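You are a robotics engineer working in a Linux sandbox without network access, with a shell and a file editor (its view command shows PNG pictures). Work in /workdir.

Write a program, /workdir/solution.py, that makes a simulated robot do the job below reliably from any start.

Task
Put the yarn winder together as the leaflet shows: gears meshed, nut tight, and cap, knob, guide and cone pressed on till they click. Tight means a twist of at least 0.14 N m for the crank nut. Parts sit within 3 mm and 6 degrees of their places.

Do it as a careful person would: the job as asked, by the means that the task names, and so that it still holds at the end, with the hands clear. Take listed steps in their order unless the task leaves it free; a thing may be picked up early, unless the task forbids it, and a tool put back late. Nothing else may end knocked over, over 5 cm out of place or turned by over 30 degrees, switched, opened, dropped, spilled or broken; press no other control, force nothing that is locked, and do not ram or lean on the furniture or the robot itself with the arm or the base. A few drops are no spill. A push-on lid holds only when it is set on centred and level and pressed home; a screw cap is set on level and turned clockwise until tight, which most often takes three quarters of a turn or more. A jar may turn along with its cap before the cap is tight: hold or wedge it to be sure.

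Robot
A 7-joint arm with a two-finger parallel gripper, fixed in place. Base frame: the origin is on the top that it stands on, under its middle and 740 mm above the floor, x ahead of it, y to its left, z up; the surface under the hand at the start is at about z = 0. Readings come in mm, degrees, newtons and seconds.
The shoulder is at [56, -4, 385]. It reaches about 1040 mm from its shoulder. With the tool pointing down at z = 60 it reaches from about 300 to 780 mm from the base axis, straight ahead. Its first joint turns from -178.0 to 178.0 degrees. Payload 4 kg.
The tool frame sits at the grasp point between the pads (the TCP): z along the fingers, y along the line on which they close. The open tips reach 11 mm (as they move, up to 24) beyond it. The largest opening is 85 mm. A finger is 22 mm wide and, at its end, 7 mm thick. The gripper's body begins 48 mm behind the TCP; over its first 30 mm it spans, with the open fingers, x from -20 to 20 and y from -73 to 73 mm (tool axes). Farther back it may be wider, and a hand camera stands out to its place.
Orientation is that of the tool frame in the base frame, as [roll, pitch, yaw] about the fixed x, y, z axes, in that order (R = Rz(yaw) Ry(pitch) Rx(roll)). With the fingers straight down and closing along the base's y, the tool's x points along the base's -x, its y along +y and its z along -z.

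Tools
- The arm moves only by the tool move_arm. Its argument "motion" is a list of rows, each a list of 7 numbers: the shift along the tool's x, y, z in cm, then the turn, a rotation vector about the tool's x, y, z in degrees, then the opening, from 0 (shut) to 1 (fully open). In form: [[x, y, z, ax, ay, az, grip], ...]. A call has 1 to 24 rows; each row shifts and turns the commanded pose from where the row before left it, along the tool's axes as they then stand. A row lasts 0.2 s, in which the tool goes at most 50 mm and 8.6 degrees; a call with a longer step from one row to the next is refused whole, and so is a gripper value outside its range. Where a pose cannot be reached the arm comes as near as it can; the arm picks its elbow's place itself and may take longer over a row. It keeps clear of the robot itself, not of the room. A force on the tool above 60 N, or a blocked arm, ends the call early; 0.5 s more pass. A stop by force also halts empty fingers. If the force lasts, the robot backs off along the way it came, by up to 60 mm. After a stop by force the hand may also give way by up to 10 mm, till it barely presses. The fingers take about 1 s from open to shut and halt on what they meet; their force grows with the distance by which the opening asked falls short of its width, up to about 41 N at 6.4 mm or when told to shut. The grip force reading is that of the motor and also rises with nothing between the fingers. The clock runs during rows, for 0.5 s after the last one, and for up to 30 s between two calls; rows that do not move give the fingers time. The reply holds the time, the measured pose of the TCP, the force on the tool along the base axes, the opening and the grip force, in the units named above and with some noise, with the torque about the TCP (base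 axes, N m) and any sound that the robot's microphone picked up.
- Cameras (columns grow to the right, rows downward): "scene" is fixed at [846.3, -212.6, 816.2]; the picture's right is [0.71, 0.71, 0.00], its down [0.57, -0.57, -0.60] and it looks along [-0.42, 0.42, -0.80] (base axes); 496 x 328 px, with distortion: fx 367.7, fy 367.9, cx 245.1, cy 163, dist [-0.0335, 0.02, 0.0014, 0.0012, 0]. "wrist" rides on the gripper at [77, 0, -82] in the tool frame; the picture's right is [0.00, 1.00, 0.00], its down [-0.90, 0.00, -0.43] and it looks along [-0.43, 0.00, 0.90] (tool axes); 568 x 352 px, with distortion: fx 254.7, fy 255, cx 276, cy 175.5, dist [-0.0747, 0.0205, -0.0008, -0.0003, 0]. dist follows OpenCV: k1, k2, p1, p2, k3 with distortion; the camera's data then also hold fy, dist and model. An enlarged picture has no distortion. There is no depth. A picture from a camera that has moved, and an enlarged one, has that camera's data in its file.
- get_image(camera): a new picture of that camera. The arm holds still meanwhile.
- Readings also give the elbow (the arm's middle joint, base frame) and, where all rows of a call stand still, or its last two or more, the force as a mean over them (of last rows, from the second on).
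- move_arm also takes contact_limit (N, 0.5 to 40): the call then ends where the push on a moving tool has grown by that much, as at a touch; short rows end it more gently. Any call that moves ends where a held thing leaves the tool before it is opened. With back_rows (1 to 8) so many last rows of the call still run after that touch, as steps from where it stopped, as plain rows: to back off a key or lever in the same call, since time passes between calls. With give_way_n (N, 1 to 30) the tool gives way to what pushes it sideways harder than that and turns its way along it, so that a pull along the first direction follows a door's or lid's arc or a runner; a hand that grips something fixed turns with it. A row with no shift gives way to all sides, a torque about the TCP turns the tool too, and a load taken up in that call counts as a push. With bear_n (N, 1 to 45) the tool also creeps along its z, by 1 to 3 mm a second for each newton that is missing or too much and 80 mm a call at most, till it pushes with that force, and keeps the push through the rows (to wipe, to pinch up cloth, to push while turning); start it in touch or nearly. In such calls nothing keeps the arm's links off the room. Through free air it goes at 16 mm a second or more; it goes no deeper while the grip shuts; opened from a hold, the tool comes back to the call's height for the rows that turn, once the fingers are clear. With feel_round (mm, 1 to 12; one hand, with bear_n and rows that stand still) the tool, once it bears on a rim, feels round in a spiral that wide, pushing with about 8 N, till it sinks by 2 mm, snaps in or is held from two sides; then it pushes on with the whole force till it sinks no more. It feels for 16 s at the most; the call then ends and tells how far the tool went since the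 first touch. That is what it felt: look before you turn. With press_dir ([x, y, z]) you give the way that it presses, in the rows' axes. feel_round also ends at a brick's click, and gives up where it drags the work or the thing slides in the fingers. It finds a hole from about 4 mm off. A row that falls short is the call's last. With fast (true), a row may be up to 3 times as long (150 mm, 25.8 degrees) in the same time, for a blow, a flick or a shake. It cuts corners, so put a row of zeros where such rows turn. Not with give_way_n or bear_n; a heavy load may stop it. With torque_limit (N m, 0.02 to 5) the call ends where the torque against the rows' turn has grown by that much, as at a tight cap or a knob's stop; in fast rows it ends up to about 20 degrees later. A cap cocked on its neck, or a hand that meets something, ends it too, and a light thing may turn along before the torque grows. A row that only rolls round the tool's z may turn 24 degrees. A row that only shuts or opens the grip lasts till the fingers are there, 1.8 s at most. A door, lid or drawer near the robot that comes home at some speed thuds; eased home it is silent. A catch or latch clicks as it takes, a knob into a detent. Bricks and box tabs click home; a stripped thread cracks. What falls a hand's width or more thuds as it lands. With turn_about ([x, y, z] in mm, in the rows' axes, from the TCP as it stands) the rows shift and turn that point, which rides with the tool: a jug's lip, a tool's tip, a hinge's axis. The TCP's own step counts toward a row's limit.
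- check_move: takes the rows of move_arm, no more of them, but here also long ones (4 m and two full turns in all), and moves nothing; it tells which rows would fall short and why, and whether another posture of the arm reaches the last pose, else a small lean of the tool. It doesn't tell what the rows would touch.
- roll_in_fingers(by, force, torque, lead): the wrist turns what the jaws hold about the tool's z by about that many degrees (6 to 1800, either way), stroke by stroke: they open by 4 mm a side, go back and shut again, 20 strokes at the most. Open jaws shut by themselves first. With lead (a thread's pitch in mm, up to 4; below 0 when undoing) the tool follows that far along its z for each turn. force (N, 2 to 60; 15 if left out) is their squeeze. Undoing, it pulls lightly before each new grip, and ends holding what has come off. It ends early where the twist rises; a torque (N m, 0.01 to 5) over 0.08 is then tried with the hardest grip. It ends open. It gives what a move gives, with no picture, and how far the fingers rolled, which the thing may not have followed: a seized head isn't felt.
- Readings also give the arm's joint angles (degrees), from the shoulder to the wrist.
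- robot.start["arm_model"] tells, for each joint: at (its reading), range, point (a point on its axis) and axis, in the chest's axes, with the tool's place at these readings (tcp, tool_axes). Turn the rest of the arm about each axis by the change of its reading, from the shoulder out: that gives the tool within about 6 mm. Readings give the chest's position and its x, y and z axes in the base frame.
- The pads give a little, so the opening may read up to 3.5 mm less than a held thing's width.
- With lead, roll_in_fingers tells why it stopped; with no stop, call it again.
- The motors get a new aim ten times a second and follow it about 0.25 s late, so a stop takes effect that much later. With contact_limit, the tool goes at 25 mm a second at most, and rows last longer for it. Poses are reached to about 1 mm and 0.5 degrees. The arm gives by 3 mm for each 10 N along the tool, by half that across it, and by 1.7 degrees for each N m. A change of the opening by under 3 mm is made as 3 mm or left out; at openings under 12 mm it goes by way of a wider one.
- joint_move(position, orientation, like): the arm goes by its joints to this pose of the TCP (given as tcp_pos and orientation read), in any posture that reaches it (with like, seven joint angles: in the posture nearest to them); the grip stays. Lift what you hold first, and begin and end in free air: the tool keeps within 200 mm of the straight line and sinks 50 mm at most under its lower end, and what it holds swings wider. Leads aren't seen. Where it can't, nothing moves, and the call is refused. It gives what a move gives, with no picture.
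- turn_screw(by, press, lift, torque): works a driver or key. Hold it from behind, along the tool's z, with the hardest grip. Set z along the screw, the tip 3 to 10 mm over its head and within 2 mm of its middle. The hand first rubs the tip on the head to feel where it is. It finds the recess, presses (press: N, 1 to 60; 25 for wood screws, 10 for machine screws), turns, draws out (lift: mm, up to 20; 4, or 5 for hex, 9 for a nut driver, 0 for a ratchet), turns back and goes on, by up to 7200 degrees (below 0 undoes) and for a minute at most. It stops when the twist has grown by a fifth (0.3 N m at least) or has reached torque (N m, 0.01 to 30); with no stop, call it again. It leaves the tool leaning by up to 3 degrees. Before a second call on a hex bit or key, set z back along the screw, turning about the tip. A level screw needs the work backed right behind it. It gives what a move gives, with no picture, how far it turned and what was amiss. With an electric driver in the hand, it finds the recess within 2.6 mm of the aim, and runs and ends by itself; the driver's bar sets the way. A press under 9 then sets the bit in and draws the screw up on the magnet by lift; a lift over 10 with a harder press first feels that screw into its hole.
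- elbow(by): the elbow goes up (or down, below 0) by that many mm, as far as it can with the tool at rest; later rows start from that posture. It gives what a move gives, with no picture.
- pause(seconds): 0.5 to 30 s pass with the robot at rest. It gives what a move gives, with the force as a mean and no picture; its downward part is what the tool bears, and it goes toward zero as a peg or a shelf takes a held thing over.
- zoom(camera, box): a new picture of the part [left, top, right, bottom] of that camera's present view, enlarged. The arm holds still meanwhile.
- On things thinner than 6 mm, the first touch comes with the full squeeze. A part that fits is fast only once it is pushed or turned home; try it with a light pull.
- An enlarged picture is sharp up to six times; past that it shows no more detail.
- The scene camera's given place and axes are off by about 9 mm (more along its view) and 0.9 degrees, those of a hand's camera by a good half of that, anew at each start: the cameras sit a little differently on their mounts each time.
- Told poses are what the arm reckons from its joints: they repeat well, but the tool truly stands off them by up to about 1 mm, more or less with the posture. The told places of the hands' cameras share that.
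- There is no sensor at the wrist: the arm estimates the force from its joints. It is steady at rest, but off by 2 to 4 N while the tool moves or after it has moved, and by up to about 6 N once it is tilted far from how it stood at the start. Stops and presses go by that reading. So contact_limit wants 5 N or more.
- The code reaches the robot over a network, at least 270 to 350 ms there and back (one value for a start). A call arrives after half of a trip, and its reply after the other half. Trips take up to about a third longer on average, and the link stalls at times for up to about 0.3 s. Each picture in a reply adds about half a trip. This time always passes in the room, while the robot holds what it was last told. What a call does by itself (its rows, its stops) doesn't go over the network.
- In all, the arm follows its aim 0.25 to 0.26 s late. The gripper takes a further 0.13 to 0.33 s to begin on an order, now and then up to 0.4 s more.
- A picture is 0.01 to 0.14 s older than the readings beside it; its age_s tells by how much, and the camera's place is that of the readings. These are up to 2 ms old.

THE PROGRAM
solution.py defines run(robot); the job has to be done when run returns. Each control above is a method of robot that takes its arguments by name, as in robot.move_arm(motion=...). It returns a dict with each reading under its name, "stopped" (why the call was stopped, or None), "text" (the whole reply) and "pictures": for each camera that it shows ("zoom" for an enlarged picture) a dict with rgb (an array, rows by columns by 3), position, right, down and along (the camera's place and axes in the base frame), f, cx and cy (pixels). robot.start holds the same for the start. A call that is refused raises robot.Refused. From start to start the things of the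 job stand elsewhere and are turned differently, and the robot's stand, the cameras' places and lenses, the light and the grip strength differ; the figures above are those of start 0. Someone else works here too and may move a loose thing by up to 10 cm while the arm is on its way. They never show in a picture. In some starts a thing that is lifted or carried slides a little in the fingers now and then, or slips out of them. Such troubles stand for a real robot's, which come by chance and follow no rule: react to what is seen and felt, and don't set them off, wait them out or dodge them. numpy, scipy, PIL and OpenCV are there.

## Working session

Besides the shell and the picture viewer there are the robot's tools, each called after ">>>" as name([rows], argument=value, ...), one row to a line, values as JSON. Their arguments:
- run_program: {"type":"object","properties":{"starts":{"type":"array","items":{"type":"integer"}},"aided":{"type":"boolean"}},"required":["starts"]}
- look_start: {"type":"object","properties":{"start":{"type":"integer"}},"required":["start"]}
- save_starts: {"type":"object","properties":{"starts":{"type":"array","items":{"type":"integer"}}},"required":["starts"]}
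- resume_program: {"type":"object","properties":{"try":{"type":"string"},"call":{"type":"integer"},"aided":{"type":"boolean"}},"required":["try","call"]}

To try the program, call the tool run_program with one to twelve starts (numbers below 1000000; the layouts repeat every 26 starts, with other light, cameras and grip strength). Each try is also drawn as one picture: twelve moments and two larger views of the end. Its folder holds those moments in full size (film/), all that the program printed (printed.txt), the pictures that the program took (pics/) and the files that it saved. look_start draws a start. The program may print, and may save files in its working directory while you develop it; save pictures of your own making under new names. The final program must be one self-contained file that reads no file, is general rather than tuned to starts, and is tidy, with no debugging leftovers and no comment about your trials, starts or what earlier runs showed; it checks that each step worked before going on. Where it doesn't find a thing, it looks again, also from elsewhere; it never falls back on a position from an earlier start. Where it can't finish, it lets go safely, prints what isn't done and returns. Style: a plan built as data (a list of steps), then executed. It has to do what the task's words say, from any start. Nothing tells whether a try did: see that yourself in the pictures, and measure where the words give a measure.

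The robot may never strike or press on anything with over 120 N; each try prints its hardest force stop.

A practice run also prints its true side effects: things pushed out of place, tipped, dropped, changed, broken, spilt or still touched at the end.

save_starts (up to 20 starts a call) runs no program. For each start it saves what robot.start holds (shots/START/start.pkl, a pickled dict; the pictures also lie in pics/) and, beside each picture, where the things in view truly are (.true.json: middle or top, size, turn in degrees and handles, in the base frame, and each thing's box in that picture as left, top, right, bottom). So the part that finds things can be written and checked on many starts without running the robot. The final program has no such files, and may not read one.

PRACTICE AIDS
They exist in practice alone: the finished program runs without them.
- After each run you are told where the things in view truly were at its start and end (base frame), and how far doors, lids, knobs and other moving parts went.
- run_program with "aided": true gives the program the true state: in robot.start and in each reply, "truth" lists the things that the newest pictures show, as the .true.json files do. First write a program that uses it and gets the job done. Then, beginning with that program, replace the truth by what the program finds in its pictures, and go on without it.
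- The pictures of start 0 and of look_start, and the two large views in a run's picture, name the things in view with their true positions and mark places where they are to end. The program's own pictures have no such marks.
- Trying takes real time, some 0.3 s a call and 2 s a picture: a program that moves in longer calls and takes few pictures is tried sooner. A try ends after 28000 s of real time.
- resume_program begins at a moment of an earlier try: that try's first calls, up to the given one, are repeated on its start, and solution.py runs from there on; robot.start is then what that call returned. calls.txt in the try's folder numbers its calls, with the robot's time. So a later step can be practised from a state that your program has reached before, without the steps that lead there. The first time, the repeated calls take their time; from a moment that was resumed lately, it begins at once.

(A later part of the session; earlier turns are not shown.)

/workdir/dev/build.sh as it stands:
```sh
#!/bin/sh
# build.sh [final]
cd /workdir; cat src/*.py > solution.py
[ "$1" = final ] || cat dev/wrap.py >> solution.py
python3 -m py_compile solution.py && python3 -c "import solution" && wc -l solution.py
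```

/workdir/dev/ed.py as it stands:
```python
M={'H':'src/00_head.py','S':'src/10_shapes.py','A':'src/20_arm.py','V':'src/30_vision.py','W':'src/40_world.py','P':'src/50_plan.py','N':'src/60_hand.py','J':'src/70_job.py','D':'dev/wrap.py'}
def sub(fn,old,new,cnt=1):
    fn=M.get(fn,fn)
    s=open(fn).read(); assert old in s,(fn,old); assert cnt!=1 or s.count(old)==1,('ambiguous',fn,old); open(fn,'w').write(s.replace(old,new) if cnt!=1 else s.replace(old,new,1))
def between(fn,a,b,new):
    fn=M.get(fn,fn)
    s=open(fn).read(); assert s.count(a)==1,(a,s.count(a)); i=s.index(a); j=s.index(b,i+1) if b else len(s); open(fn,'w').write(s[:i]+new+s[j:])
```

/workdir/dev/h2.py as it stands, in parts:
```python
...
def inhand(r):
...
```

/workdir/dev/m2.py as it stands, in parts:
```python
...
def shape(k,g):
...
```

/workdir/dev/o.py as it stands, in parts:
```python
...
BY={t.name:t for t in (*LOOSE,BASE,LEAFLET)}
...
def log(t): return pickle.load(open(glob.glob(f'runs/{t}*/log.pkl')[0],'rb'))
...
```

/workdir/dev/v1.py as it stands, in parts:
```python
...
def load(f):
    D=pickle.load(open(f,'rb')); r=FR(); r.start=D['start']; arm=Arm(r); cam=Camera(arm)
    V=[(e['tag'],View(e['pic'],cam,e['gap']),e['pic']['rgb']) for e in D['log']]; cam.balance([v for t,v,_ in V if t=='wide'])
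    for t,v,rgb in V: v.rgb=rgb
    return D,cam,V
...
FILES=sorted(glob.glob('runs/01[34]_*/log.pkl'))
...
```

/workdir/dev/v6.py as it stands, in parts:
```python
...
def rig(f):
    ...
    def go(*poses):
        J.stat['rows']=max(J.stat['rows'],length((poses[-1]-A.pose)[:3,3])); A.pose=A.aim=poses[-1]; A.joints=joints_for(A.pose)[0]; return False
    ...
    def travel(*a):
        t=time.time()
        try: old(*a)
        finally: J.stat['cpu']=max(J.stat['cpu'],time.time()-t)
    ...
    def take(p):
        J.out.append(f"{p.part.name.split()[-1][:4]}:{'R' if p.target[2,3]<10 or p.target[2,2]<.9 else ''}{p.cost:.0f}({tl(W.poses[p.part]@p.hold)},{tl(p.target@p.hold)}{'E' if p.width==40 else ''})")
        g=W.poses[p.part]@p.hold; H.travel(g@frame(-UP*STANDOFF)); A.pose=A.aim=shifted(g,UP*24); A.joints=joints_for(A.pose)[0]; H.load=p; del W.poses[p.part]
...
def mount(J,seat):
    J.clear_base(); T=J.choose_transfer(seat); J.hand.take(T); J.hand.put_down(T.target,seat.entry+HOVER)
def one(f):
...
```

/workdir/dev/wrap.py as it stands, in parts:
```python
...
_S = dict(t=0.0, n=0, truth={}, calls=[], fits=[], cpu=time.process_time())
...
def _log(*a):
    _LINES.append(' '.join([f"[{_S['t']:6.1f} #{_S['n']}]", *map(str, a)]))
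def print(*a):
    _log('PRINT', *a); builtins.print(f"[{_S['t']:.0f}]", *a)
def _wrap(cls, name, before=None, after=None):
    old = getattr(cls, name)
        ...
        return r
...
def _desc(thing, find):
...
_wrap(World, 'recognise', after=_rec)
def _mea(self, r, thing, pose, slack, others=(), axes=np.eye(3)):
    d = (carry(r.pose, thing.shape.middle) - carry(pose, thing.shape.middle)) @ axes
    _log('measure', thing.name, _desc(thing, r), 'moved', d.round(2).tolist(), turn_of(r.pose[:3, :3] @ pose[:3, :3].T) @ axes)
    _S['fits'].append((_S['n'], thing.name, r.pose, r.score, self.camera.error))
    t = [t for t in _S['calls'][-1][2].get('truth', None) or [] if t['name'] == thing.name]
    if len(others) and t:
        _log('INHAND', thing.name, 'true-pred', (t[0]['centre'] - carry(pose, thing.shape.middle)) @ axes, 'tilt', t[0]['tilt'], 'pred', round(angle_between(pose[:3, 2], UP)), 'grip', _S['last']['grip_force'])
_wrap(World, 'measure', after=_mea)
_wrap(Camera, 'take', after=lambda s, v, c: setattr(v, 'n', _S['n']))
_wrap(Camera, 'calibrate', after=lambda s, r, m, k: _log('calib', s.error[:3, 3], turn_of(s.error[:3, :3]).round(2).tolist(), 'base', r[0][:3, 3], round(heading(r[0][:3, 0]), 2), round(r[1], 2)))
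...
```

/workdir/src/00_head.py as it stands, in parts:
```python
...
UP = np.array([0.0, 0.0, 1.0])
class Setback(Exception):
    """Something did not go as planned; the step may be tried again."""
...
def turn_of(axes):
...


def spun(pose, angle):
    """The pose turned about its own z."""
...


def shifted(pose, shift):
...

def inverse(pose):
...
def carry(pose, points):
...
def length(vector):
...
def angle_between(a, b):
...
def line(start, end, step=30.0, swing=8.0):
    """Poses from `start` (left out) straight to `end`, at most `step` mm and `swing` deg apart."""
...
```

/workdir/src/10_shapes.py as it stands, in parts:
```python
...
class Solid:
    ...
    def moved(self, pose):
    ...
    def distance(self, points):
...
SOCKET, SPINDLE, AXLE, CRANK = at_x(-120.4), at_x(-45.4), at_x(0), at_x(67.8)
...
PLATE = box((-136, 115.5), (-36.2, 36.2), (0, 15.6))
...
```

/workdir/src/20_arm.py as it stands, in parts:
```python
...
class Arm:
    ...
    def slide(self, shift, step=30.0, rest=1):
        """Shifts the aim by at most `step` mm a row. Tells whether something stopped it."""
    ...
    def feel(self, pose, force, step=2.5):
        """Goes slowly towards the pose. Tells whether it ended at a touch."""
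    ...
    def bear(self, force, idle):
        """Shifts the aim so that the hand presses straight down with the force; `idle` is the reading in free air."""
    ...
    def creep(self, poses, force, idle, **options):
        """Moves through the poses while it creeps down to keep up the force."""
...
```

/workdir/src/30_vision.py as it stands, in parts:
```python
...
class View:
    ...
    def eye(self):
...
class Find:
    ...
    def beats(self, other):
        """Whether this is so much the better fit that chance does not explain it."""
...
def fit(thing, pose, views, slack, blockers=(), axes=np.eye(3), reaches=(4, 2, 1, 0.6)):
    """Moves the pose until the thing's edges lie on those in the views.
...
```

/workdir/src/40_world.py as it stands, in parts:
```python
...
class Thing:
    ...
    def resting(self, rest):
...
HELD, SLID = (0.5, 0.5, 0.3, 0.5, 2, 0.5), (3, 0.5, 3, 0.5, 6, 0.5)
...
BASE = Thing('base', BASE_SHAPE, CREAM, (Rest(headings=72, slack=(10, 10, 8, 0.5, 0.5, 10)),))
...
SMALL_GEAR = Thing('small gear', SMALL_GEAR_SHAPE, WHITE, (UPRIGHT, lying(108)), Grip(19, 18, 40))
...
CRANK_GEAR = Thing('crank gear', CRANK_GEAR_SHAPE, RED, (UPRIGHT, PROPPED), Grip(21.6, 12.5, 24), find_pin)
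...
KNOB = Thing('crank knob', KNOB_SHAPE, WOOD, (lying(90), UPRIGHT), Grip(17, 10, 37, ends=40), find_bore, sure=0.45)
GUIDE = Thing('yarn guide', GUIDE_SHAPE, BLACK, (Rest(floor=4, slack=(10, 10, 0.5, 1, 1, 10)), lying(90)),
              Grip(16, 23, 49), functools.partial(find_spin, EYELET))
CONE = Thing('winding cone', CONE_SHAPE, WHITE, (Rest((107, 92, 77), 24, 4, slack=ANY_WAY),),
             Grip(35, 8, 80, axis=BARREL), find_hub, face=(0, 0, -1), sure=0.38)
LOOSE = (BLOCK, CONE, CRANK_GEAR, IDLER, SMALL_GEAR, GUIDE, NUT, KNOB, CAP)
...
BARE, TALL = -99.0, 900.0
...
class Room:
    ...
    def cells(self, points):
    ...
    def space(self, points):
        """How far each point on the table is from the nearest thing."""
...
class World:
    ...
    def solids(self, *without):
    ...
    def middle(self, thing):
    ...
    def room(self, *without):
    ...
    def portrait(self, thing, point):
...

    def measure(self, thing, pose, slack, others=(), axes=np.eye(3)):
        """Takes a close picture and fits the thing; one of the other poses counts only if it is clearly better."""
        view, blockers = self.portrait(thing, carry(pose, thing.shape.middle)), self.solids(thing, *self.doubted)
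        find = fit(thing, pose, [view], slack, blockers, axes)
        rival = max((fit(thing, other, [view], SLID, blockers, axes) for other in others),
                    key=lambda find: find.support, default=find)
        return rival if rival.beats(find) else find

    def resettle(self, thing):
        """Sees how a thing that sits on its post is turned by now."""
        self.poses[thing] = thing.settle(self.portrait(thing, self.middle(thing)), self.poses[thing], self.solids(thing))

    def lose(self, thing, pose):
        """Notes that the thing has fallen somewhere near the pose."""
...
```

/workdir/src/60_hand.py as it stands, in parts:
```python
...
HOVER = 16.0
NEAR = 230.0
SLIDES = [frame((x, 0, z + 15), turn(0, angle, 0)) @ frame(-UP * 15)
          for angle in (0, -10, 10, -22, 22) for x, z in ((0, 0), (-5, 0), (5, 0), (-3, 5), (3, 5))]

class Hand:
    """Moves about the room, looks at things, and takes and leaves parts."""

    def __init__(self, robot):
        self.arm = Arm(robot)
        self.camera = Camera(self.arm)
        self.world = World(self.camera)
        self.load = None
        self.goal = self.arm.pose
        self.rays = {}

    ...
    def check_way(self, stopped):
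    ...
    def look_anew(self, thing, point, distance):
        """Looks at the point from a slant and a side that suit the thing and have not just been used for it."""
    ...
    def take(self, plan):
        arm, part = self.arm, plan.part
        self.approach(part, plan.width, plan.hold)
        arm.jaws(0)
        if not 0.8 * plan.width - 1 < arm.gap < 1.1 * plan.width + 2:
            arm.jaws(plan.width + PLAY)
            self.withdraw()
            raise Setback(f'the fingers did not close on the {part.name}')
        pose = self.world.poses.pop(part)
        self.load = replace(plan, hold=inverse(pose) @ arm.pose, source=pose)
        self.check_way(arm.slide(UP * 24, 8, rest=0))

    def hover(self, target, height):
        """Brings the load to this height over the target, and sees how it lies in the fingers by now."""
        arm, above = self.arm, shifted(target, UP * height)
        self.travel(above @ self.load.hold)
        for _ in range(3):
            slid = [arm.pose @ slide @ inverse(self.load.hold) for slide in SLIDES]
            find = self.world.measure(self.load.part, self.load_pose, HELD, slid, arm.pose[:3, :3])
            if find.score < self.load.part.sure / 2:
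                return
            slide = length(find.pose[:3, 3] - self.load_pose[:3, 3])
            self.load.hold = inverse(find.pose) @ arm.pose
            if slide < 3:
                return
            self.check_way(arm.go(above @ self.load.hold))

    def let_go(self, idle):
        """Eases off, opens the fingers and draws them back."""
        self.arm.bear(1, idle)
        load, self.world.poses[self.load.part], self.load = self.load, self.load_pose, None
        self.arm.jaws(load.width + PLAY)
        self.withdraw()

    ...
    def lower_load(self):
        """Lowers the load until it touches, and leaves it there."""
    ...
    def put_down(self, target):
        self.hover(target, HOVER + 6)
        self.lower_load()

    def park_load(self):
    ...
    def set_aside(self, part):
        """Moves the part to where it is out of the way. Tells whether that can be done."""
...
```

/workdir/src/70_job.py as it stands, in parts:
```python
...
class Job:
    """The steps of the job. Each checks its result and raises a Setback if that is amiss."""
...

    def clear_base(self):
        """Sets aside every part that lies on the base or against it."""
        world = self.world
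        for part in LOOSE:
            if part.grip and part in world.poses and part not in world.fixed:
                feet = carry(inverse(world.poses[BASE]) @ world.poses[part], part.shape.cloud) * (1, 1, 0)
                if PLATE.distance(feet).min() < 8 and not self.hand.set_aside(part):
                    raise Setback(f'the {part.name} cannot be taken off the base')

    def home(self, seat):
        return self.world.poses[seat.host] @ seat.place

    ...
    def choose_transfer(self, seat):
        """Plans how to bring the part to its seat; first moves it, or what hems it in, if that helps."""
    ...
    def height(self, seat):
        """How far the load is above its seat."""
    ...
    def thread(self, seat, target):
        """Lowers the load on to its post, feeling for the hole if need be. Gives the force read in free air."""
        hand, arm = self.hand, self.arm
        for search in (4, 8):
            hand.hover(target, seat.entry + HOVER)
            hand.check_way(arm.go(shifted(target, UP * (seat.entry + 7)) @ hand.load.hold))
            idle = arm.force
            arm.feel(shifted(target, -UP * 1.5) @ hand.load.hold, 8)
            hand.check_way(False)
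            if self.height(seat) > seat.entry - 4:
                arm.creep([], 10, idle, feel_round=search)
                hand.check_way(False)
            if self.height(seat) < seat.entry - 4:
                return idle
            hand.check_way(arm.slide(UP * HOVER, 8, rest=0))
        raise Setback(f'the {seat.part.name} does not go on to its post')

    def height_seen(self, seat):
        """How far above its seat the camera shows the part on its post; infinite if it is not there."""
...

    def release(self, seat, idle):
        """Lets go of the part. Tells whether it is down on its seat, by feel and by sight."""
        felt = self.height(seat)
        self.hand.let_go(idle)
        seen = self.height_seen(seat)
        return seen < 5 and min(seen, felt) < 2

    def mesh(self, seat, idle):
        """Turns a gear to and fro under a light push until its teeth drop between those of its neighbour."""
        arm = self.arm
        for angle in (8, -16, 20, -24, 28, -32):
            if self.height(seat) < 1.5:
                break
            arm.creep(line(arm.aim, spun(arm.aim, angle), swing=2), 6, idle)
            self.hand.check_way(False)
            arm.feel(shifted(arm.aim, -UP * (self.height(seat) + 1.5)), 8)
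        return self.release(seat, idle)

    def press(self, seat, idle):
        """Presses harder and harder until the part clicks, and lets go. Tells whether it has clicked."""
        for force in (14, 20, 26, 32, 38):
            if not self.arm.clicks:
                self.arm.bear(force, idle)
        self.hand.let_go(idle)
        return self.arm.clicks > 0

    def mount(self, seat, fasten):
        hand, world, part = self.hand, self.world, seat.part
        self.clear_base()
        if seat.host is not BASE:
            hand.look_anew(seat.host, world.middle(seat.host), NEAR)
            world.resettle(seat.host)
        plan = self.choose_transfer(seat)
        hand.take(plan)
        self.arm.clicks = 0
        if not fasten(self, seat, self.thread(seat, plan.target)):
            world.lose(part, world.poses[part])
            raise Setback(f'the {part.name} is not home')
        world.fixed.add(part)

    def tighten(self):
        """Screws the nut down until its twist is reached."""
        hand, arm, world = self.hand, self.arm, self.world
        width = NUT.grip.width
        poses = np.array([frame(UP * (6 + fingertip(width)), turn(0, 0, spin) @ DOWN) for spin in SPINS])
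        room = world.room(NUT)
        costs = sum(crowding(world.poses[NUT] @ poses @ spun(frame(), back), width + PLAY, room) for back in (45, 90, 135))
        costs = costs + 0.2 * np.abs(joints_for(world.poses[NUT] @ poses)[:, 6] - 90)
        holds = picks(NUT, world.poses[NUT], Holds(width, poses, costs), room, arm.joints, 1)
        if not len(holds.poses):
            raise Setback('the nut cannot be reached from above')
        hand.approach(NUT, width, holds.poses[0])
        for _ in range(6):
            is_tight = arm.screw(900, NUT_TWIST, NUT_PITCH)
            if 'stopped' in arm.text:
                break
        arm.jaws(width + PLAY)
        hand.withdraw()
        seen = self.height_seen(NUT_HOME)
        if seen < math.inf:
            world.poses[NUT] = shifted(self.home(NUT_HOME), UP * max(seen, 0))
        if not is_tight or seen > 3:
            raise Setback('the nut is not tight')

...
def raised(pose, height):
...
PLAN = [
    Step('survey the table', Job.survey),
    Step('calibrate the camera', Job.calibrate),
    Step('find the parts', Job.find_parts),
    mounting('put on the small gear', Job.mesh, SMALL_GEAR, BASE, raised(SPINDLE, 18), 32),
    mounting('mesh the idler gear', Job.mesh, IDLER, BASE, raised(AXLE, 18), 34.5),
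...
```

View /workdir/out/a.png

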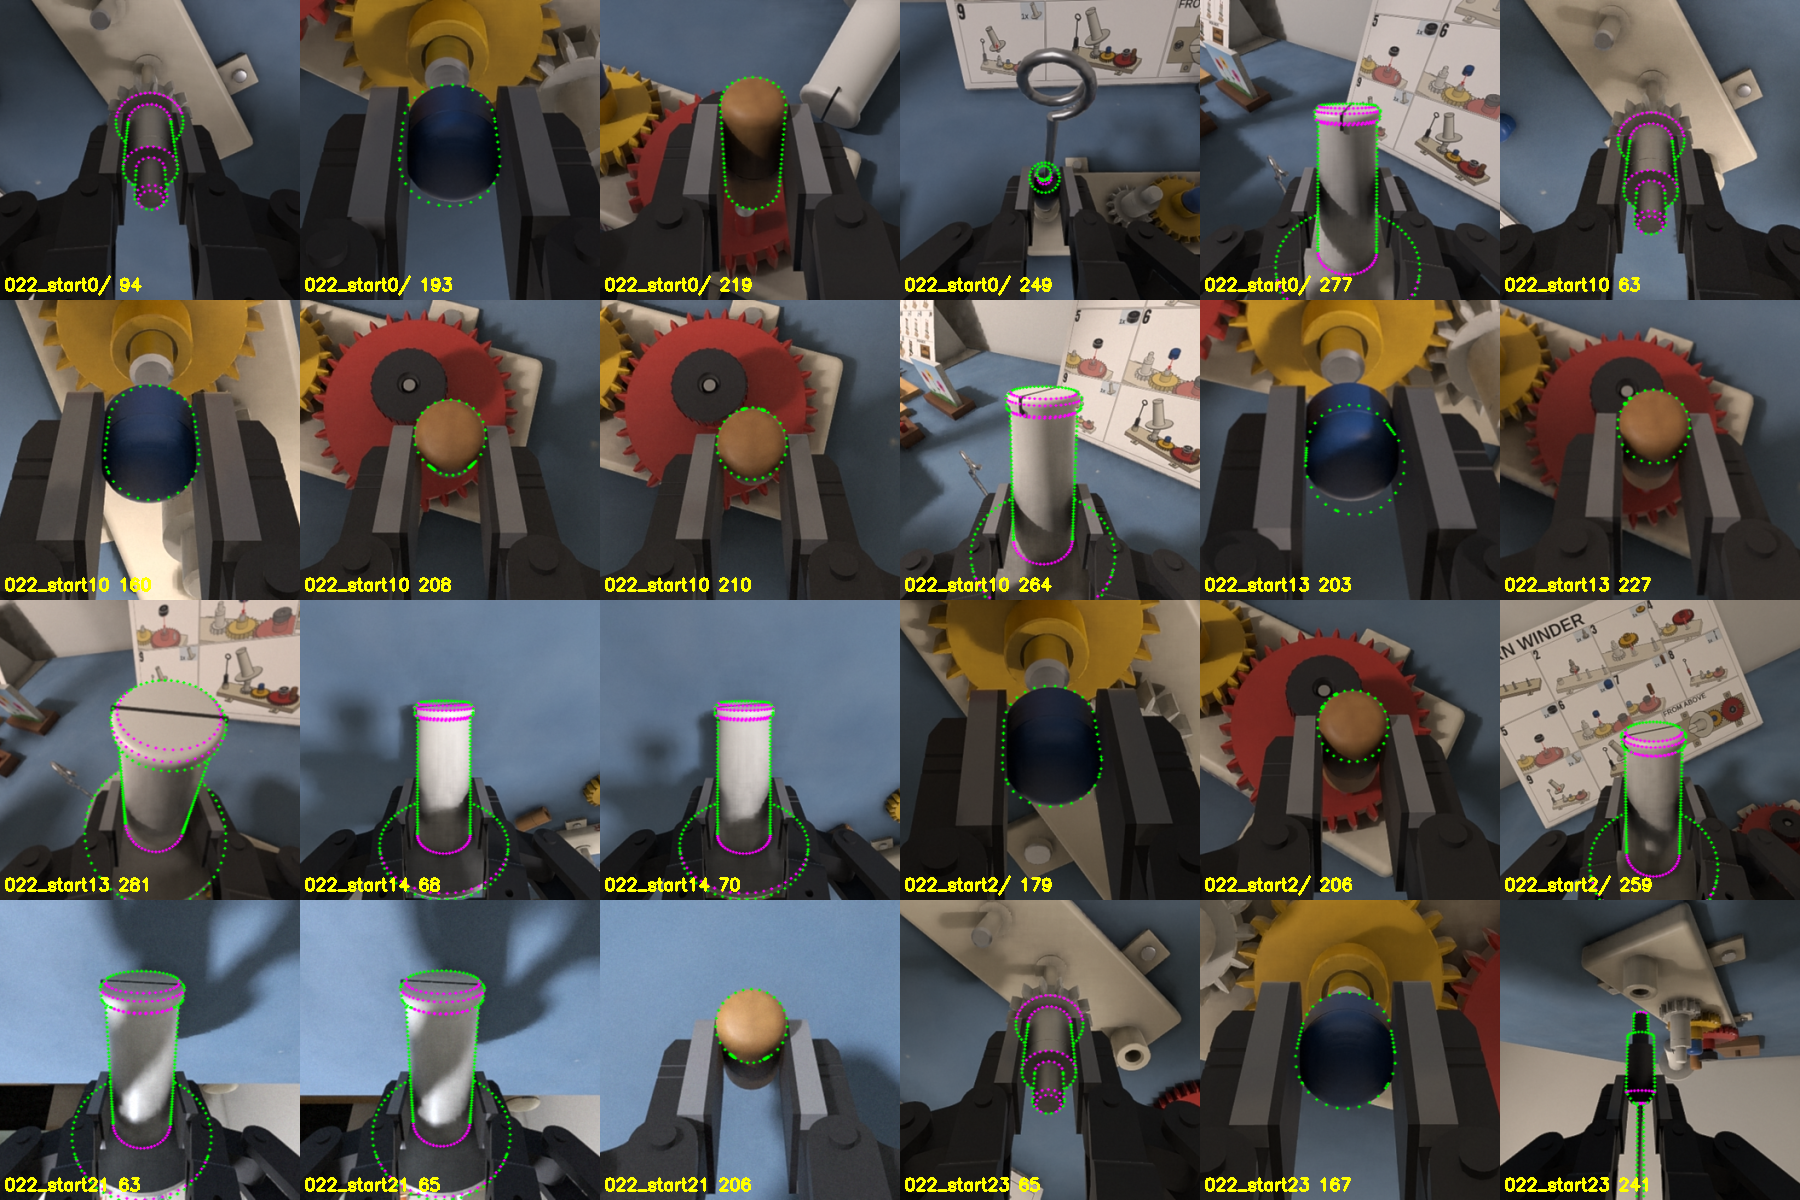

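```bash
cd /workdir && cat > dev/h3.py <<'E'
import sys; sys.path.insert(0,'dev')
from h2 import *
def one(r):
    out=[]
    for n,th,pose,v,t,tool in inhand(r):
        if pose[2,2]<.98 or length(carry(pose,th.shape.middle)-t['centre'])>20 or (th is not CONE and t['tilt']>4): continue
        ax=tool[:3,:3]; f=fit(th,pose,[v],HELD,(),ax); g=fit(th,pose,[v],SLID,(),ax)
        e=lambda p:length(((carry(p,th.shape.middle) if th is CONE else p[:3,3])-t['centre'])[:2]-(th.shape.middle@p[:3,:3].T)[:2]*(th is CRANK_GEAR or th is GUIDE)*0)
        ang=angle_between(v.eye[:3,3]-carry(pose,th.shape.middle),pose[:3,2])
        out.append((th.name,r[5:16],n,ang,e(pose),e(f.pose),e((g if g.beats(f) else f).pose),g.beats(f),f.score,t['tilt']))
    return out
if __name__=='__main__':
    from multiprocessing import Pool
    R=sum(Pool(2).map(one,sorted(f for a in sys.argv[1:] for f in glob.glob(f'runs/{a}*/log.pkl'))),[])
    for nm in BY:
        A=np.array([r[4:7] for r in R if r[0]==nm])
        if len(A): print(nm,len(A),np.sqrt((A**2).mean(0)),A.max(0))
    for r in R:
        if r[7] or r[0] in('crank knob','yarn guide'): print(r[:3],np.array(r[3:],float))
    print(t if 0 else '')
E
OMP_NUM_THREADS=1 python3 dev/h3.py 022 021 020; python3 -c "
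import pickle;D=pickle.load(open('/workdir/runs/022_start3/log.pkl','rb'));print(D['truth']['crank knob'],D['truth']['winding cone'])"
```

```text
winding cone 7 [2.26 2.03 1.06] [3.94 3.55 1.49]
crank gear 15 [1.12 1.17 1.17] [1.71 1.98 1.98]
idler gear 17 [0.88 1.2  1.2 ] [1.51 2.37 2.37]
small gear 17 [1.06 0.84 0.84] [1.69 1.67 1.67]
yarn guide 13 [2.97 3.36 3.36] [7.22 8.17 8.17]
crank nut 17 [1.17 1.31 1.31] [2.4  3.11 3.11]
crank knob 19 [1.19 1.23 1.28] [3.09 2.33 2.33]
axle cap 16 [1.01 0.99 1.14] [1.6  1.41 2.33]
('crank knob', '020_start2/', 206) [17.23  0.3   0.75  0.75  0.    0.51  1.  ]
('yarn guide', '020_start2/', 232) [3.94 3.01 3.55 3.55 0.   0.28 1.  ]
('yarn guide', '020_start2/', 302) [19.56  7.22  8.17  8.17  0.    0.26  1.  ]
('axle cap', '020_start3/', 156) [37.91  1.12  1.35  0.95  1.    0.23  0.  ]
('axle cap', '020_start3/', 158) [38.14  0.73  0.85  0.37  1.    0.17  1.  ]
('crank knob', '020_start3/', 227) [99.19  0.75  0.95  0.95  0.    0.65  1.  ]
('yarn guide', '020_start3/', 256) [4.07 3.4  2.36 2.36 0.   0.1  1.  ]
('crank knob', '021_start4/', 244) [25.35  0.22  0.82  0.82  0.    0.62  1.  ]
('crank knob', '021_start4/', 266) [39.35  1.24  0.85  0.85  0.    0.63  1.  ]
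('axle cap', '021_start5/', 177) [18.34  0.99  0.74  2.33  1.    0.32  1.  ]
('crank knob', '021_start5/', 206) [24.59  1.14  1.04  1.74  1.    0.44  1.  ]
('crank knob', '021_start5/', 229) [37.97  1.7   2.33  2.33  0.    0.82  0.  ]
('yarn guide', '021_start5/', 254) [1.47 1.34 2.5  2.5  0.   0.34 1.  ]
('crank knob', '022_start0/', 219) [35.04  1.19  2.    2.05  1.    0.41  3.  ]
('yarn guide', '022_start0/', 249) [21.46  1.91  2.87  2.87  0.    0.24  1.  ]
('winding cone', '022_start0/', 277) [22.77  3.94  3.55  0.8   1.    0.2   5.  ]
('crank knob', '022_start10', 208) [7.05 2.11 0.42 0.41 1.   0.67 1.  ]
('crank knob', '022_start10', 210) [6.99 3.09 2.08 0.34 1.   0.51 1.  ]
('yarn guide', '022_start10', 238) [15.72  1.41  0.96  0.96  0.    0.42  2.  ]
('crank knob', '022_start13', 227) [15.7   1.2   2.16  1.98  1.    0.36  1.  ]
('yarn guide', '022_start13', 254) [17.54  1.16  1.7   1.7   0.    0.46  1.  ]
('winding cone', '022_start13', 281) [31.51  3.59  3.36  1.49  1.    0.34  3.  ]
('crank knob', '022_start2/', 206) [17.52  0.36  0.39  0.39  0.    0.57  0.  ]
('yarn guide', '022_start2/', 233) [18.44  1.07  0.94  0.94  0.    0.45  2.  ]
('crank knob', '022_start21', 206) [18.42  1.12  1.3   1.3   0.    0.47  2.  ]
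('crank knob', '022_start21', 227) [38.43  0.91  0.43  0.43  0.    0.8   0.  ]
('crank knob', '022_start23', 214) [9.13 0.16 0.8  0.8  0.   0.7  0.  ]
('yarn guide', '022_start23', 241) [101.36   0.75   0.65   0.65   0.     0.29   1.  ]
('axle cap', '022_start25', 184) [38.83  0.1   0.17  1.33  1.    0.24  1.  ]
('crank knob', '022_start25', 234) [24.06  0.95  1.62  1.6   1.    0.45  0.  ]
('yarn guide', '022_start25', 290) [18.11  1.03  2.52  2.52  0.    0.36  1.  ]
('crank knob', '022_start4/', 275) [25.12  0.31  0.47  1.13  1.    0.33  1.  ]
('crank knob', '022_start4/', 296) [39.11  0.18  0.08  0.08  0.    0.69  0.  ]
('yarn guide', '022_start4/', 322) [19.48  4.55  4.42  4.42  0.    0.21  2.  ]
('crank knob', '022_start7/', 245) [16.25  0.05  0.24  1.72  1.    0.28  1.  ]
('yarn guide', '022_start7/', 294) [32.71  3.11  3.79  3.79  0.    0.25  0.  ]
('crank knob', '022_start8/', 272) [25.46  0.69  0.72  1.42  1.    0.33  1.  ]
('yarn guide', '022_start8/', 300) [20.12  0.25  1.33  1.33  0.    0.26  2.  ]

{'name': 'crank knob', 'centre': [609.0, 269.0, 9.0], 'size': [17.0, 17.0, 40.0], 'yaw': -22.0, 'tilt': 90, 'foot_top_z': [-3.0, 20.0]} {'name': 'winding cone', 'centre': [618.0, 223.0, 30.0], 'size': [87.0, 86.0, 113.0], 'yaw': -43.0, 'tilt': 110, 'foot_top_z': [-32.0, 93.0]}
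```

```bash
cd /workdir && python3 - <<'E'
import sys; sys.path.insert(0,'dev')
from ed import *
between('W','    def measure(self','    def resettle(','''    def measure(self, thing, pose, slack):
        """Takes a close picture of the thing and fits it."""
        view = self.portrait(thing, carry(pose, thing.shape.middle))
        return fit(thing, pose, [view], slack, self.solids(thing, *self.doubted))

    def held_pose(self, part, pose, axes):
        """The pose of a part in the fingers: as reckoned, unless a close picture clearly shows that it has slid."""
        view = self.portrait(part, carry(pose, part.shape.middle))
        for _ in range(2):
            held, slid = (fit(part, pose, [view], slack, axes=axes) for slack in (HELD, SLID))
            if slid.beats(held) and slid.score > part.sure:
                pose = slid.pose
        return pose

''')
between('N','SLIDES = [','\n\nclass Hand','')
between('N','    def hover(self','    def let_go(','''    def lift(self, height):
        self.check_way(self.arm.slide(UP * height, 8, rest=0))

    def hover(self, target, height):
        """Brings the load to this height over the target, and sees how it lies in the fingers by now."""
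        arm, load = self.arm, self.load
        self.travel(shifted(target, UP * height) @ load.hold)
        load.hold = inverse(self.world.held_pose(load.part, self.load_pose, arm.pose[:3, :3])) @ arm.pose

''')
sub('N','        self.check_way(arm.slide(UP * 24, 8, rest=0))\n','        self.lift(24)\n')
sub('N','''        self.hover(target, HOVER + 6)
        self.lower_load()''','''        self.hover(target, HOVER + 6)
        self.check_way(self.arm.go(shifted(target, UP * HOVER) @ self.load.hold))
        self.lower_load()''')
between('J','    def clear_base(self','    def home(','''    def clear_base(self, *spared):
        """Sets aside the parts that lie on the base or against it, as far as they can be taken."""
        world = self.world
        for part in LOOSE:
            if part.grip and part in world.poses and part not in (*world.fixed, *spared):
                feet = carry(inverse(world.poses[BASE]) @ world.poses[part], part.shape.cloud) * (1, 1, 0)
                if PLATE.distance(feet).min() < 8:
                    self.hand.set_aside(part)

''')
sub('J','            hand.check_way(arm.slide(UP * HOVER, 8, rest=0))\n','            hand.lift(HOVER)\n')
between('J','    def release(self','    def tighten(','''    def release(self, seat, idle):
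        """Lets go of the part, and checks by feel and by sight that it is down on its seat."""
        felt = self.height(seat)
        self.hand.let_go(idle)
        seen = self.height_seen(seat)
        if seen > 5 or min(seen, felt) > 2:
            self.world.lose(seat.part, self.world.poses[seat.part])
            raise Setback(f'the {seat.part.name} is not down on its seat')

    def mesh(self, seat, idle):
        """Turns a gear to and fro under a light push until its teeth drop between those of its neighbour."""
        hand, arm = self.hand, self.arm
        for angle in (8, -16, 20, -24, 28, -32):
            if self.height(seat) < 1.5:
                break
            gear = arm.aim @ inverse(hand.load.hold)
            arm.creep([pose @ hand.load.hold for pose in line(gear, spun(gear, angle), swing=2)], 6, idle)
            hand.check_way(False)
            arm.feel(shifted(arm.aim, -UP * (self.height(seat) + 1.5)), 8)
        if self.height(seat) > 6:
            hand.lift(seat.entry)
            raise Setback(f'the {seat.part.name} does not mesh')
        self.release(seat, idle)

    def press(self, seat, idle):
        """Presses harder and harder until the part clicks, and lets go."""
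        for force in (14, 20, 26, 32, 38):
            if not self.arm.clicks:
                self.arm.bear(force, idle)
        if not self.arm.clicks:
            self.hand.lift(seat.entry + HOVER)
            raise Setback(f'the {seat.part.name} does not click')
        self.hand.let_go(idle)

    def mount(self, seat, fasten):
        hand, world = self.hand, self.world
        self.clear_base(seat.part)
        if seat.host is not BASE:
            hand.look_anew(seat.host, world.middle(seat.host), NEAR)
            world.resettle(seat.host)
        plan = self.choose_transfer(seat)
        hand.take(plan)
        self.arm.clicks = 0
        fasten(self, seat, self.thread(seat, plan.target))
        world.fixed.add(seat.part)

''')
sub('J','raised(SPINDLE, 18), 32),','raised(SPINDLE, 18), 32, (0, 72)),')
between('D','def _mea(','_wrap(Camera, \'take\'','''def _mea(self, r, thing, pose, slack):
    d = carry(r.pose, thing.shape.middle) - carry(pose, thing.shape.middle)
    _log('measure', thing.name, _desc(thing, r), 'moved', d.round(2).tolist(), turn_of(r.pose[:3, :3] @ pose[:3, :3].T))
    _S['fits'].append((_S['n'], thing.name, r.pose, r.score, self.camera.error))
_wrap(World, 'measure', after=_mea)
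def _held(self, r, thing, pose, axes):
    _S['fits'].append((_S['n'], thing.name, r, 0, self.camera.error))
    t = [t for t in _S['calls'][-1][2].get('truth', None) or [] if t['name'] == thing.name]
    m = carry(pose, thing.shape.middle)
    _log('INHAND', thing.name, 'moved', (carry(r, thing.shape.middle) - m) @ axes, turn_of(r[:3, :3] @ pose[:3, :3].T) @ axes, *(('true-pred', (t[0]['centre'] - m) @ axes, 'tilt', t[0]['tilt']) if t else ()), 'pred', round(angle_between(pose[:3, 2], UP)), 'grip', _S['last']['grip_force'])
_wrap(World, 'held_pose', after=_held)
''')
E
sed -i 's/J.clear_base(); T=/J.clear_base(seat.part); T=/' dev/v6.py
cat > dev/v7.py <<'E'
# random falls, offline
import sys; sys.path.insert(0,'dev')
from v6 import *
SEATS=[st.arguments[0] for st in PLAN if st.action is Job.mount]
def one(arg):
    f,k,seed=arg; rng=np.random.default_rng(seed); J=rig(f); W=J.world; seat=SEATS[k]; th=seat.part; t0=time.time()
    if th not in W.poses: return None
    W.unknown[np.linalg.norm(W.ground-W.middle(BASE),axis=-1)<170]=BARE
    if CONE in W.poses and th is not CONE and PLATE.moved(W.poses[BASE]).distance(carry(W.poses[CONE],CONE.shape.cloud)*(1,1,0)).min()<8: del W.poses[CONE]
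    for s in SEATS[:k]: W.poses[s.part]=spun(J.home(s),-45 if s.part is CRANK_GEAR else 0); W.fixed.add(s.part)
    a,b=W.middle(th),J.home(seat)[:3,3]; room=W.room(th)
    rests=[r for r in th.rests if not r.floor or th is CONE]; rest=rests[rng.integers(len(rests))] if th not in (SMALL_GEAR,GUIDE,KNOB) else rests[0 if th is KNOB else -1]
    for _ in range(500):
        p=(a+(b-a)*rng.uniform()**.5+rng.normal(0,35,3))*(1,1,0); R=th.resting(rest); pose=shifted(R[rng.integers(len(R))],p)
        pts=carry(pose,th.shape.cloud)
        if (room.heights[room.cells(pts)]<pts[:,2]).all(): break
    else: return None
    W.poses[th]=pose; sp=room.space(pts).min()
    try: mount(J,seat); res='ok'
    except Setback as e: res=f'FAIL[{e}]'
    return f"{f[14:16]},{k},{seed} {th.name} tilt{angle_between(pose[:3,2],UP):.0f} at{p[:2].round()} gap{sp:.0f} {res} {' '.join(J.out)} {time.time()-t0:.0f}s"
if __name__=='__main__':
    from multiprocessing import Pool
    if ',' in sys.argv[1]:
        A=[([f for f in FILES if f[14:16]==a.split(',')[0]][0],int(a.split(',')[1]),int(a.split(',')[2])) for a in sys.argv[1:]]
    else: A=[(f,int(k),int(sys.argv[2])+i) for k in sys.argv[1] for i,f in enumerate(FILES)]
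    with Pool(2) as p:
        for s in p.imap(one,A):
            if s: print(s,flush=True)
E
OMP_NUM_THREADS=1 python3 dev/v7.py 036 0
```

```text
52,0,0 small gear tilt108 at[466. 335.] gap0 ok gear:R132(14,0) gear:81(45,63) 3s
53,0,1 small gear tilt108 at[378. 172.] gap10 ok gear:R117(0,0) gear:45(45,63) 3s
54,0,2 small gear tilt108 at[402. 364.] gap8 ok gear:R126(14,0) gear:54(36,72) 2s
55,0,3 small gear tilt108 at[250. 281.] gap2 ok gear:54(36,72) 1s
56,0,4 small gear tilt108 at[378. 302.] gap40 ok nut:R40(0,0) gear:63(36,72) 2s
57,0,5 small gear tilt108 at[464. 330.] gap22 ok gear:R110(0,0) gear:48(36,72) 2s
58,0,6 small gear tilt108 at[490. 138.] gap3 ok gear:R106(0,0) gear:58(45,63) 2s
59,0,7 small gear tilt108 at[526. -18.] gap16 ok gear:R124(14,0) gear:57(36,72) 3s
60,0,8 small gear tilt108 at[158. 279.] gap32 ok gear:R162(18,18) gear:55(45,63) 2s
61,0,9 small gear tilt108 at[444. 369.] gap8 ok gear:R106(18,18) gear:43(36,72) 2s
62,0,10 small gear tilt108 at[384. 223.] gap9 ok gear:R109(0,0) gear:54(36,72) 2s
63,0,11 small gear tilt108 at[283. 226.] gap14 ok gear:R113(0,0) gear:81(45,63) 3s
65,0,12 small gear tilt108 at[ 405. -163.] gap41 ok gear:R101(0,0) gear:62(45,63) 2s
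66,0,13 small gear tilt108 at[262. 332.] gap15 ok gear:R128(0,0) gear:55(36,72) 2s
67,0,14 small gear tilt108 at[449. 354.] gap0 ok gear:R132(14,0) gear:46(36,72) 2s
68,0,15 small gear tilt108 at[307. 369.] gap8 ok gear:R124(0,0) gear:58(45,63) 2s
69,0,16 small gear tilt108 at[499.  21.] gap0 ok knob:R68(27,63) gear:R111(18,18) gear:50(45,63) 5s
70,0,17 small gear tilt108 at[257. 220.] gap55 ok gear:R115(14,0) gear:79(36,72) 2s
71,0,18 small gear tilt108 at[361. 322.] gap26 ok gear:R110(0,0) gear:58(45,63) 2s
73,0,19 small gear tilt108 at[562. 213.] gap56 ok gear:63(36,72) 1s
74,0,20 small gear tilt108 at[416. 208.] gap2 ok gear:57(45,63) 1s
75,0,21 small gear tilt108 at[491. -12.] gap0 ok gear:R146(28,0) gear:58(45,63) 2s
76,0,22 small gear tilt108 at[ 344. -240.] gap0 ok gear:R141(28,0) gear:69(36,72) 2s
77,0,23 small gear tilt108 at[451. 370.] gap2 ok gear:R107(0,0) gear:56(45,63) 2s
52,3,0 crank nut tilt90 at[487. 180.] gap0 ok nut:R151(18,18) nut:47(45,45) 2s
53,3,1 crank nut tilt0 at[858. 222.] gap28 ok nut:42(36,36) 1s
54,3,2 crank nut tilt90 at[614. 377.] gap6 ok nut:R99(0,0) nut:49(45,45) 2s
55,3,3 crank nut tilt90 at[534. 406.] gap34 ok nut:R111(0,0) nut:50(45,45) 4s
56,3,4 crank nut tilt90 at[716. 228.] gap25 ok nut:R125(0,0) nut:50(45,45) 2s
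57,3,5 crank nut tilt90 at[609. 212.] gap2 FAIL[there is no way to take the crank nut]  2s
58,3,6 crank nut tilt0 at[612. 264.] gap8 ok nut:12(0,0) 0s
59,3,7 crank nut tilt90 at[410.  54.] gap0 ok nut:R142(15,0) nut:71(45,45) 2s
60,3,8 crank nut tilt90 at[531. 275.] gap32 ok nut:R103(0,0) nut:51(45,45) 2s
61,3,9 crank nut tilt0 at[549. 372.] gap30 ok nut:11(0,0) 1s
62,3,10 crank nut tilt90 at[530. 216.] gap8 ok nut:R130(18,18) nut:61(45,45) 3s
63,3,11 crank nut tilt0 at[561. 258.] gap6 ok nut:13(0,0) 1s
65,3,12 crank nut tilt90 at[ 604. -344.] gap6 ok nut:R139(15,0) nut:49(45,45) 1s
66,3,13 crank nut tilt90 at[566. 289.] gap6 ok nut:R123(15,0) nut:59(45,45) 1s
67,3,14 crank nut tilt0 at[523. 145.] gap88 ok nut:12(0,0) 1s
68,3,15 crank nut tilt90 at[414. 217.] gap4 ok nut:R95(0,0) nut:48(45,45) 2s
69,3,16 crank nut tilt90 at[601. -69.] gap14 ok knob:R68(27,63) nut:R102(0,0) nut:51(45,45) 3s
70,3,17 crank nut tilt90 at[624. 157.] gap12 ok nut:R89(36,54) nut:11(0,0) 2s
71,3,18 crank nut tilt90 at[611. 183.] gap0 ok nut:R150(18,18) nut:60(45,45) 1s
73,3,19 crank nut tilt90 at[483. -60.] gap4 ok nut:R125(0,0) nut:62(45,45) 3s
74,3,20 crank nut tilt90 at[391. 174.] gap22 ok nut:57(45,45) 0s
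75,3,21 crank nut tilt0 at[ 588. -225.] gap0 ok nut:30(0,0) 0s
76,3,22 crank nut tilt90 at[ 340. -416.] gap10 ok nut:R143(23,18) nut:51(45,45) 2s
77,3,23 crank nut tilt0 at[481. 178.] gap34 ok nut:12(0,0) 1s
52,6,0 yarn guide tilt90 at[425. 329.] gap2 ok guid:R104(15,0) guid:79(27,63) 4s
53,6,1 yarn guide tilt90 at[307. 173.] gap36 ok guid:R111(0,0) guid:71(18,72) 4s
54,6,2 yarn guide tilt90 at[419. 237.] gap0 ok guid:R108(0,0) guid:74(18,72) 2s
55,6,3 yarn guide tilt90 at[306. 270.] gap20 ok guid:R91(0,0) guid:31(36,54) 2s
56,6,4 yarn guide tilt90 at[487. 223.] gap0 ok guid:R116(15,0) guid:71(23,72) 2s
57,6,5 yarn guide tilt90 at[628. 302.] gap4 ok guid:89(18,72) 2s
58,6,6 yarn guide tilt90 at[528. 167.] gap10 ok guid:R89(0,0) guid:78(27,63) 2s
59,6,7 yarn guide tilt90 at[ 260. -128.] gap27 ok guid:76(36,54) 1s
60,6,8 yarn guide tilt90 at[611. 279.] gap0 ok guid:R145(31,27) guid:71(18,72) 2s
61,6,9 yarn guide tilt90 at[690. 407.] gap6 ok guid:74(36,54) 1s
62,6,10 yarn guide tilt90 at[269. 307.] gap12 ok guid:R141(15,0) guid:75(18,72) 2s
63,6,11 yarn guide tilt90 at[607. 327.] gap4 FAIL[there is no way to take the yarn guide]  2s
65,6,12 yarn guide tilt90 at[ 686. -272.] gap22 ok guid:60(36,54) 1s
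66,6,13 yarn guide tilt90 at[235. 329.] gap44 ok guid:74(18,72) 1s
67,6,14 yarn guide tilt90 at[688. 298.] gap0 ok guid:R97(0,0) guid:71(36,54) 1s
68,6,15 yarn guide tilt90 at[342. 366.] gap4 ok guid:75(18,72) 1s
69,6,16 yarn guide tilt90 at[433.  63.] gap0 FAIL[there is no way to take the yarn guide]  2s
70,6,17 yarn guide tilt90 at[684. 243.] gap2 ok guid:88(27,63) 1s
71,6,18 yarn guide tilt90 at[667. 328.] gap8 ok guid:92(27,63) 2s
73,6,19 yarn guide tilt90 at[449. 117.] gap0 ok guid:95(31,63) 1s
74,6,20 yarn guide tilt90 at[649. 308.] gap10 ok guid:R143(15,0) guid:72(18,72) 1s
75,6,21 yarn guide tilt90 at[ 593. -186.] gap0 ok guid:100(36,54) 2s
76,6,22 yarn guide tilt90 at[ 325. -219.] gap15 ok guid:R114(15,0) guid:80(36,54) 5s
77,6,23 yarn guide tilt90 at[600. 239.] gap14 ok guid:R139(15,0) guid:80(18,72) 4s
```

```bash
cd /workdir && dev/build.sh
```

```text
1982 solution.py
```

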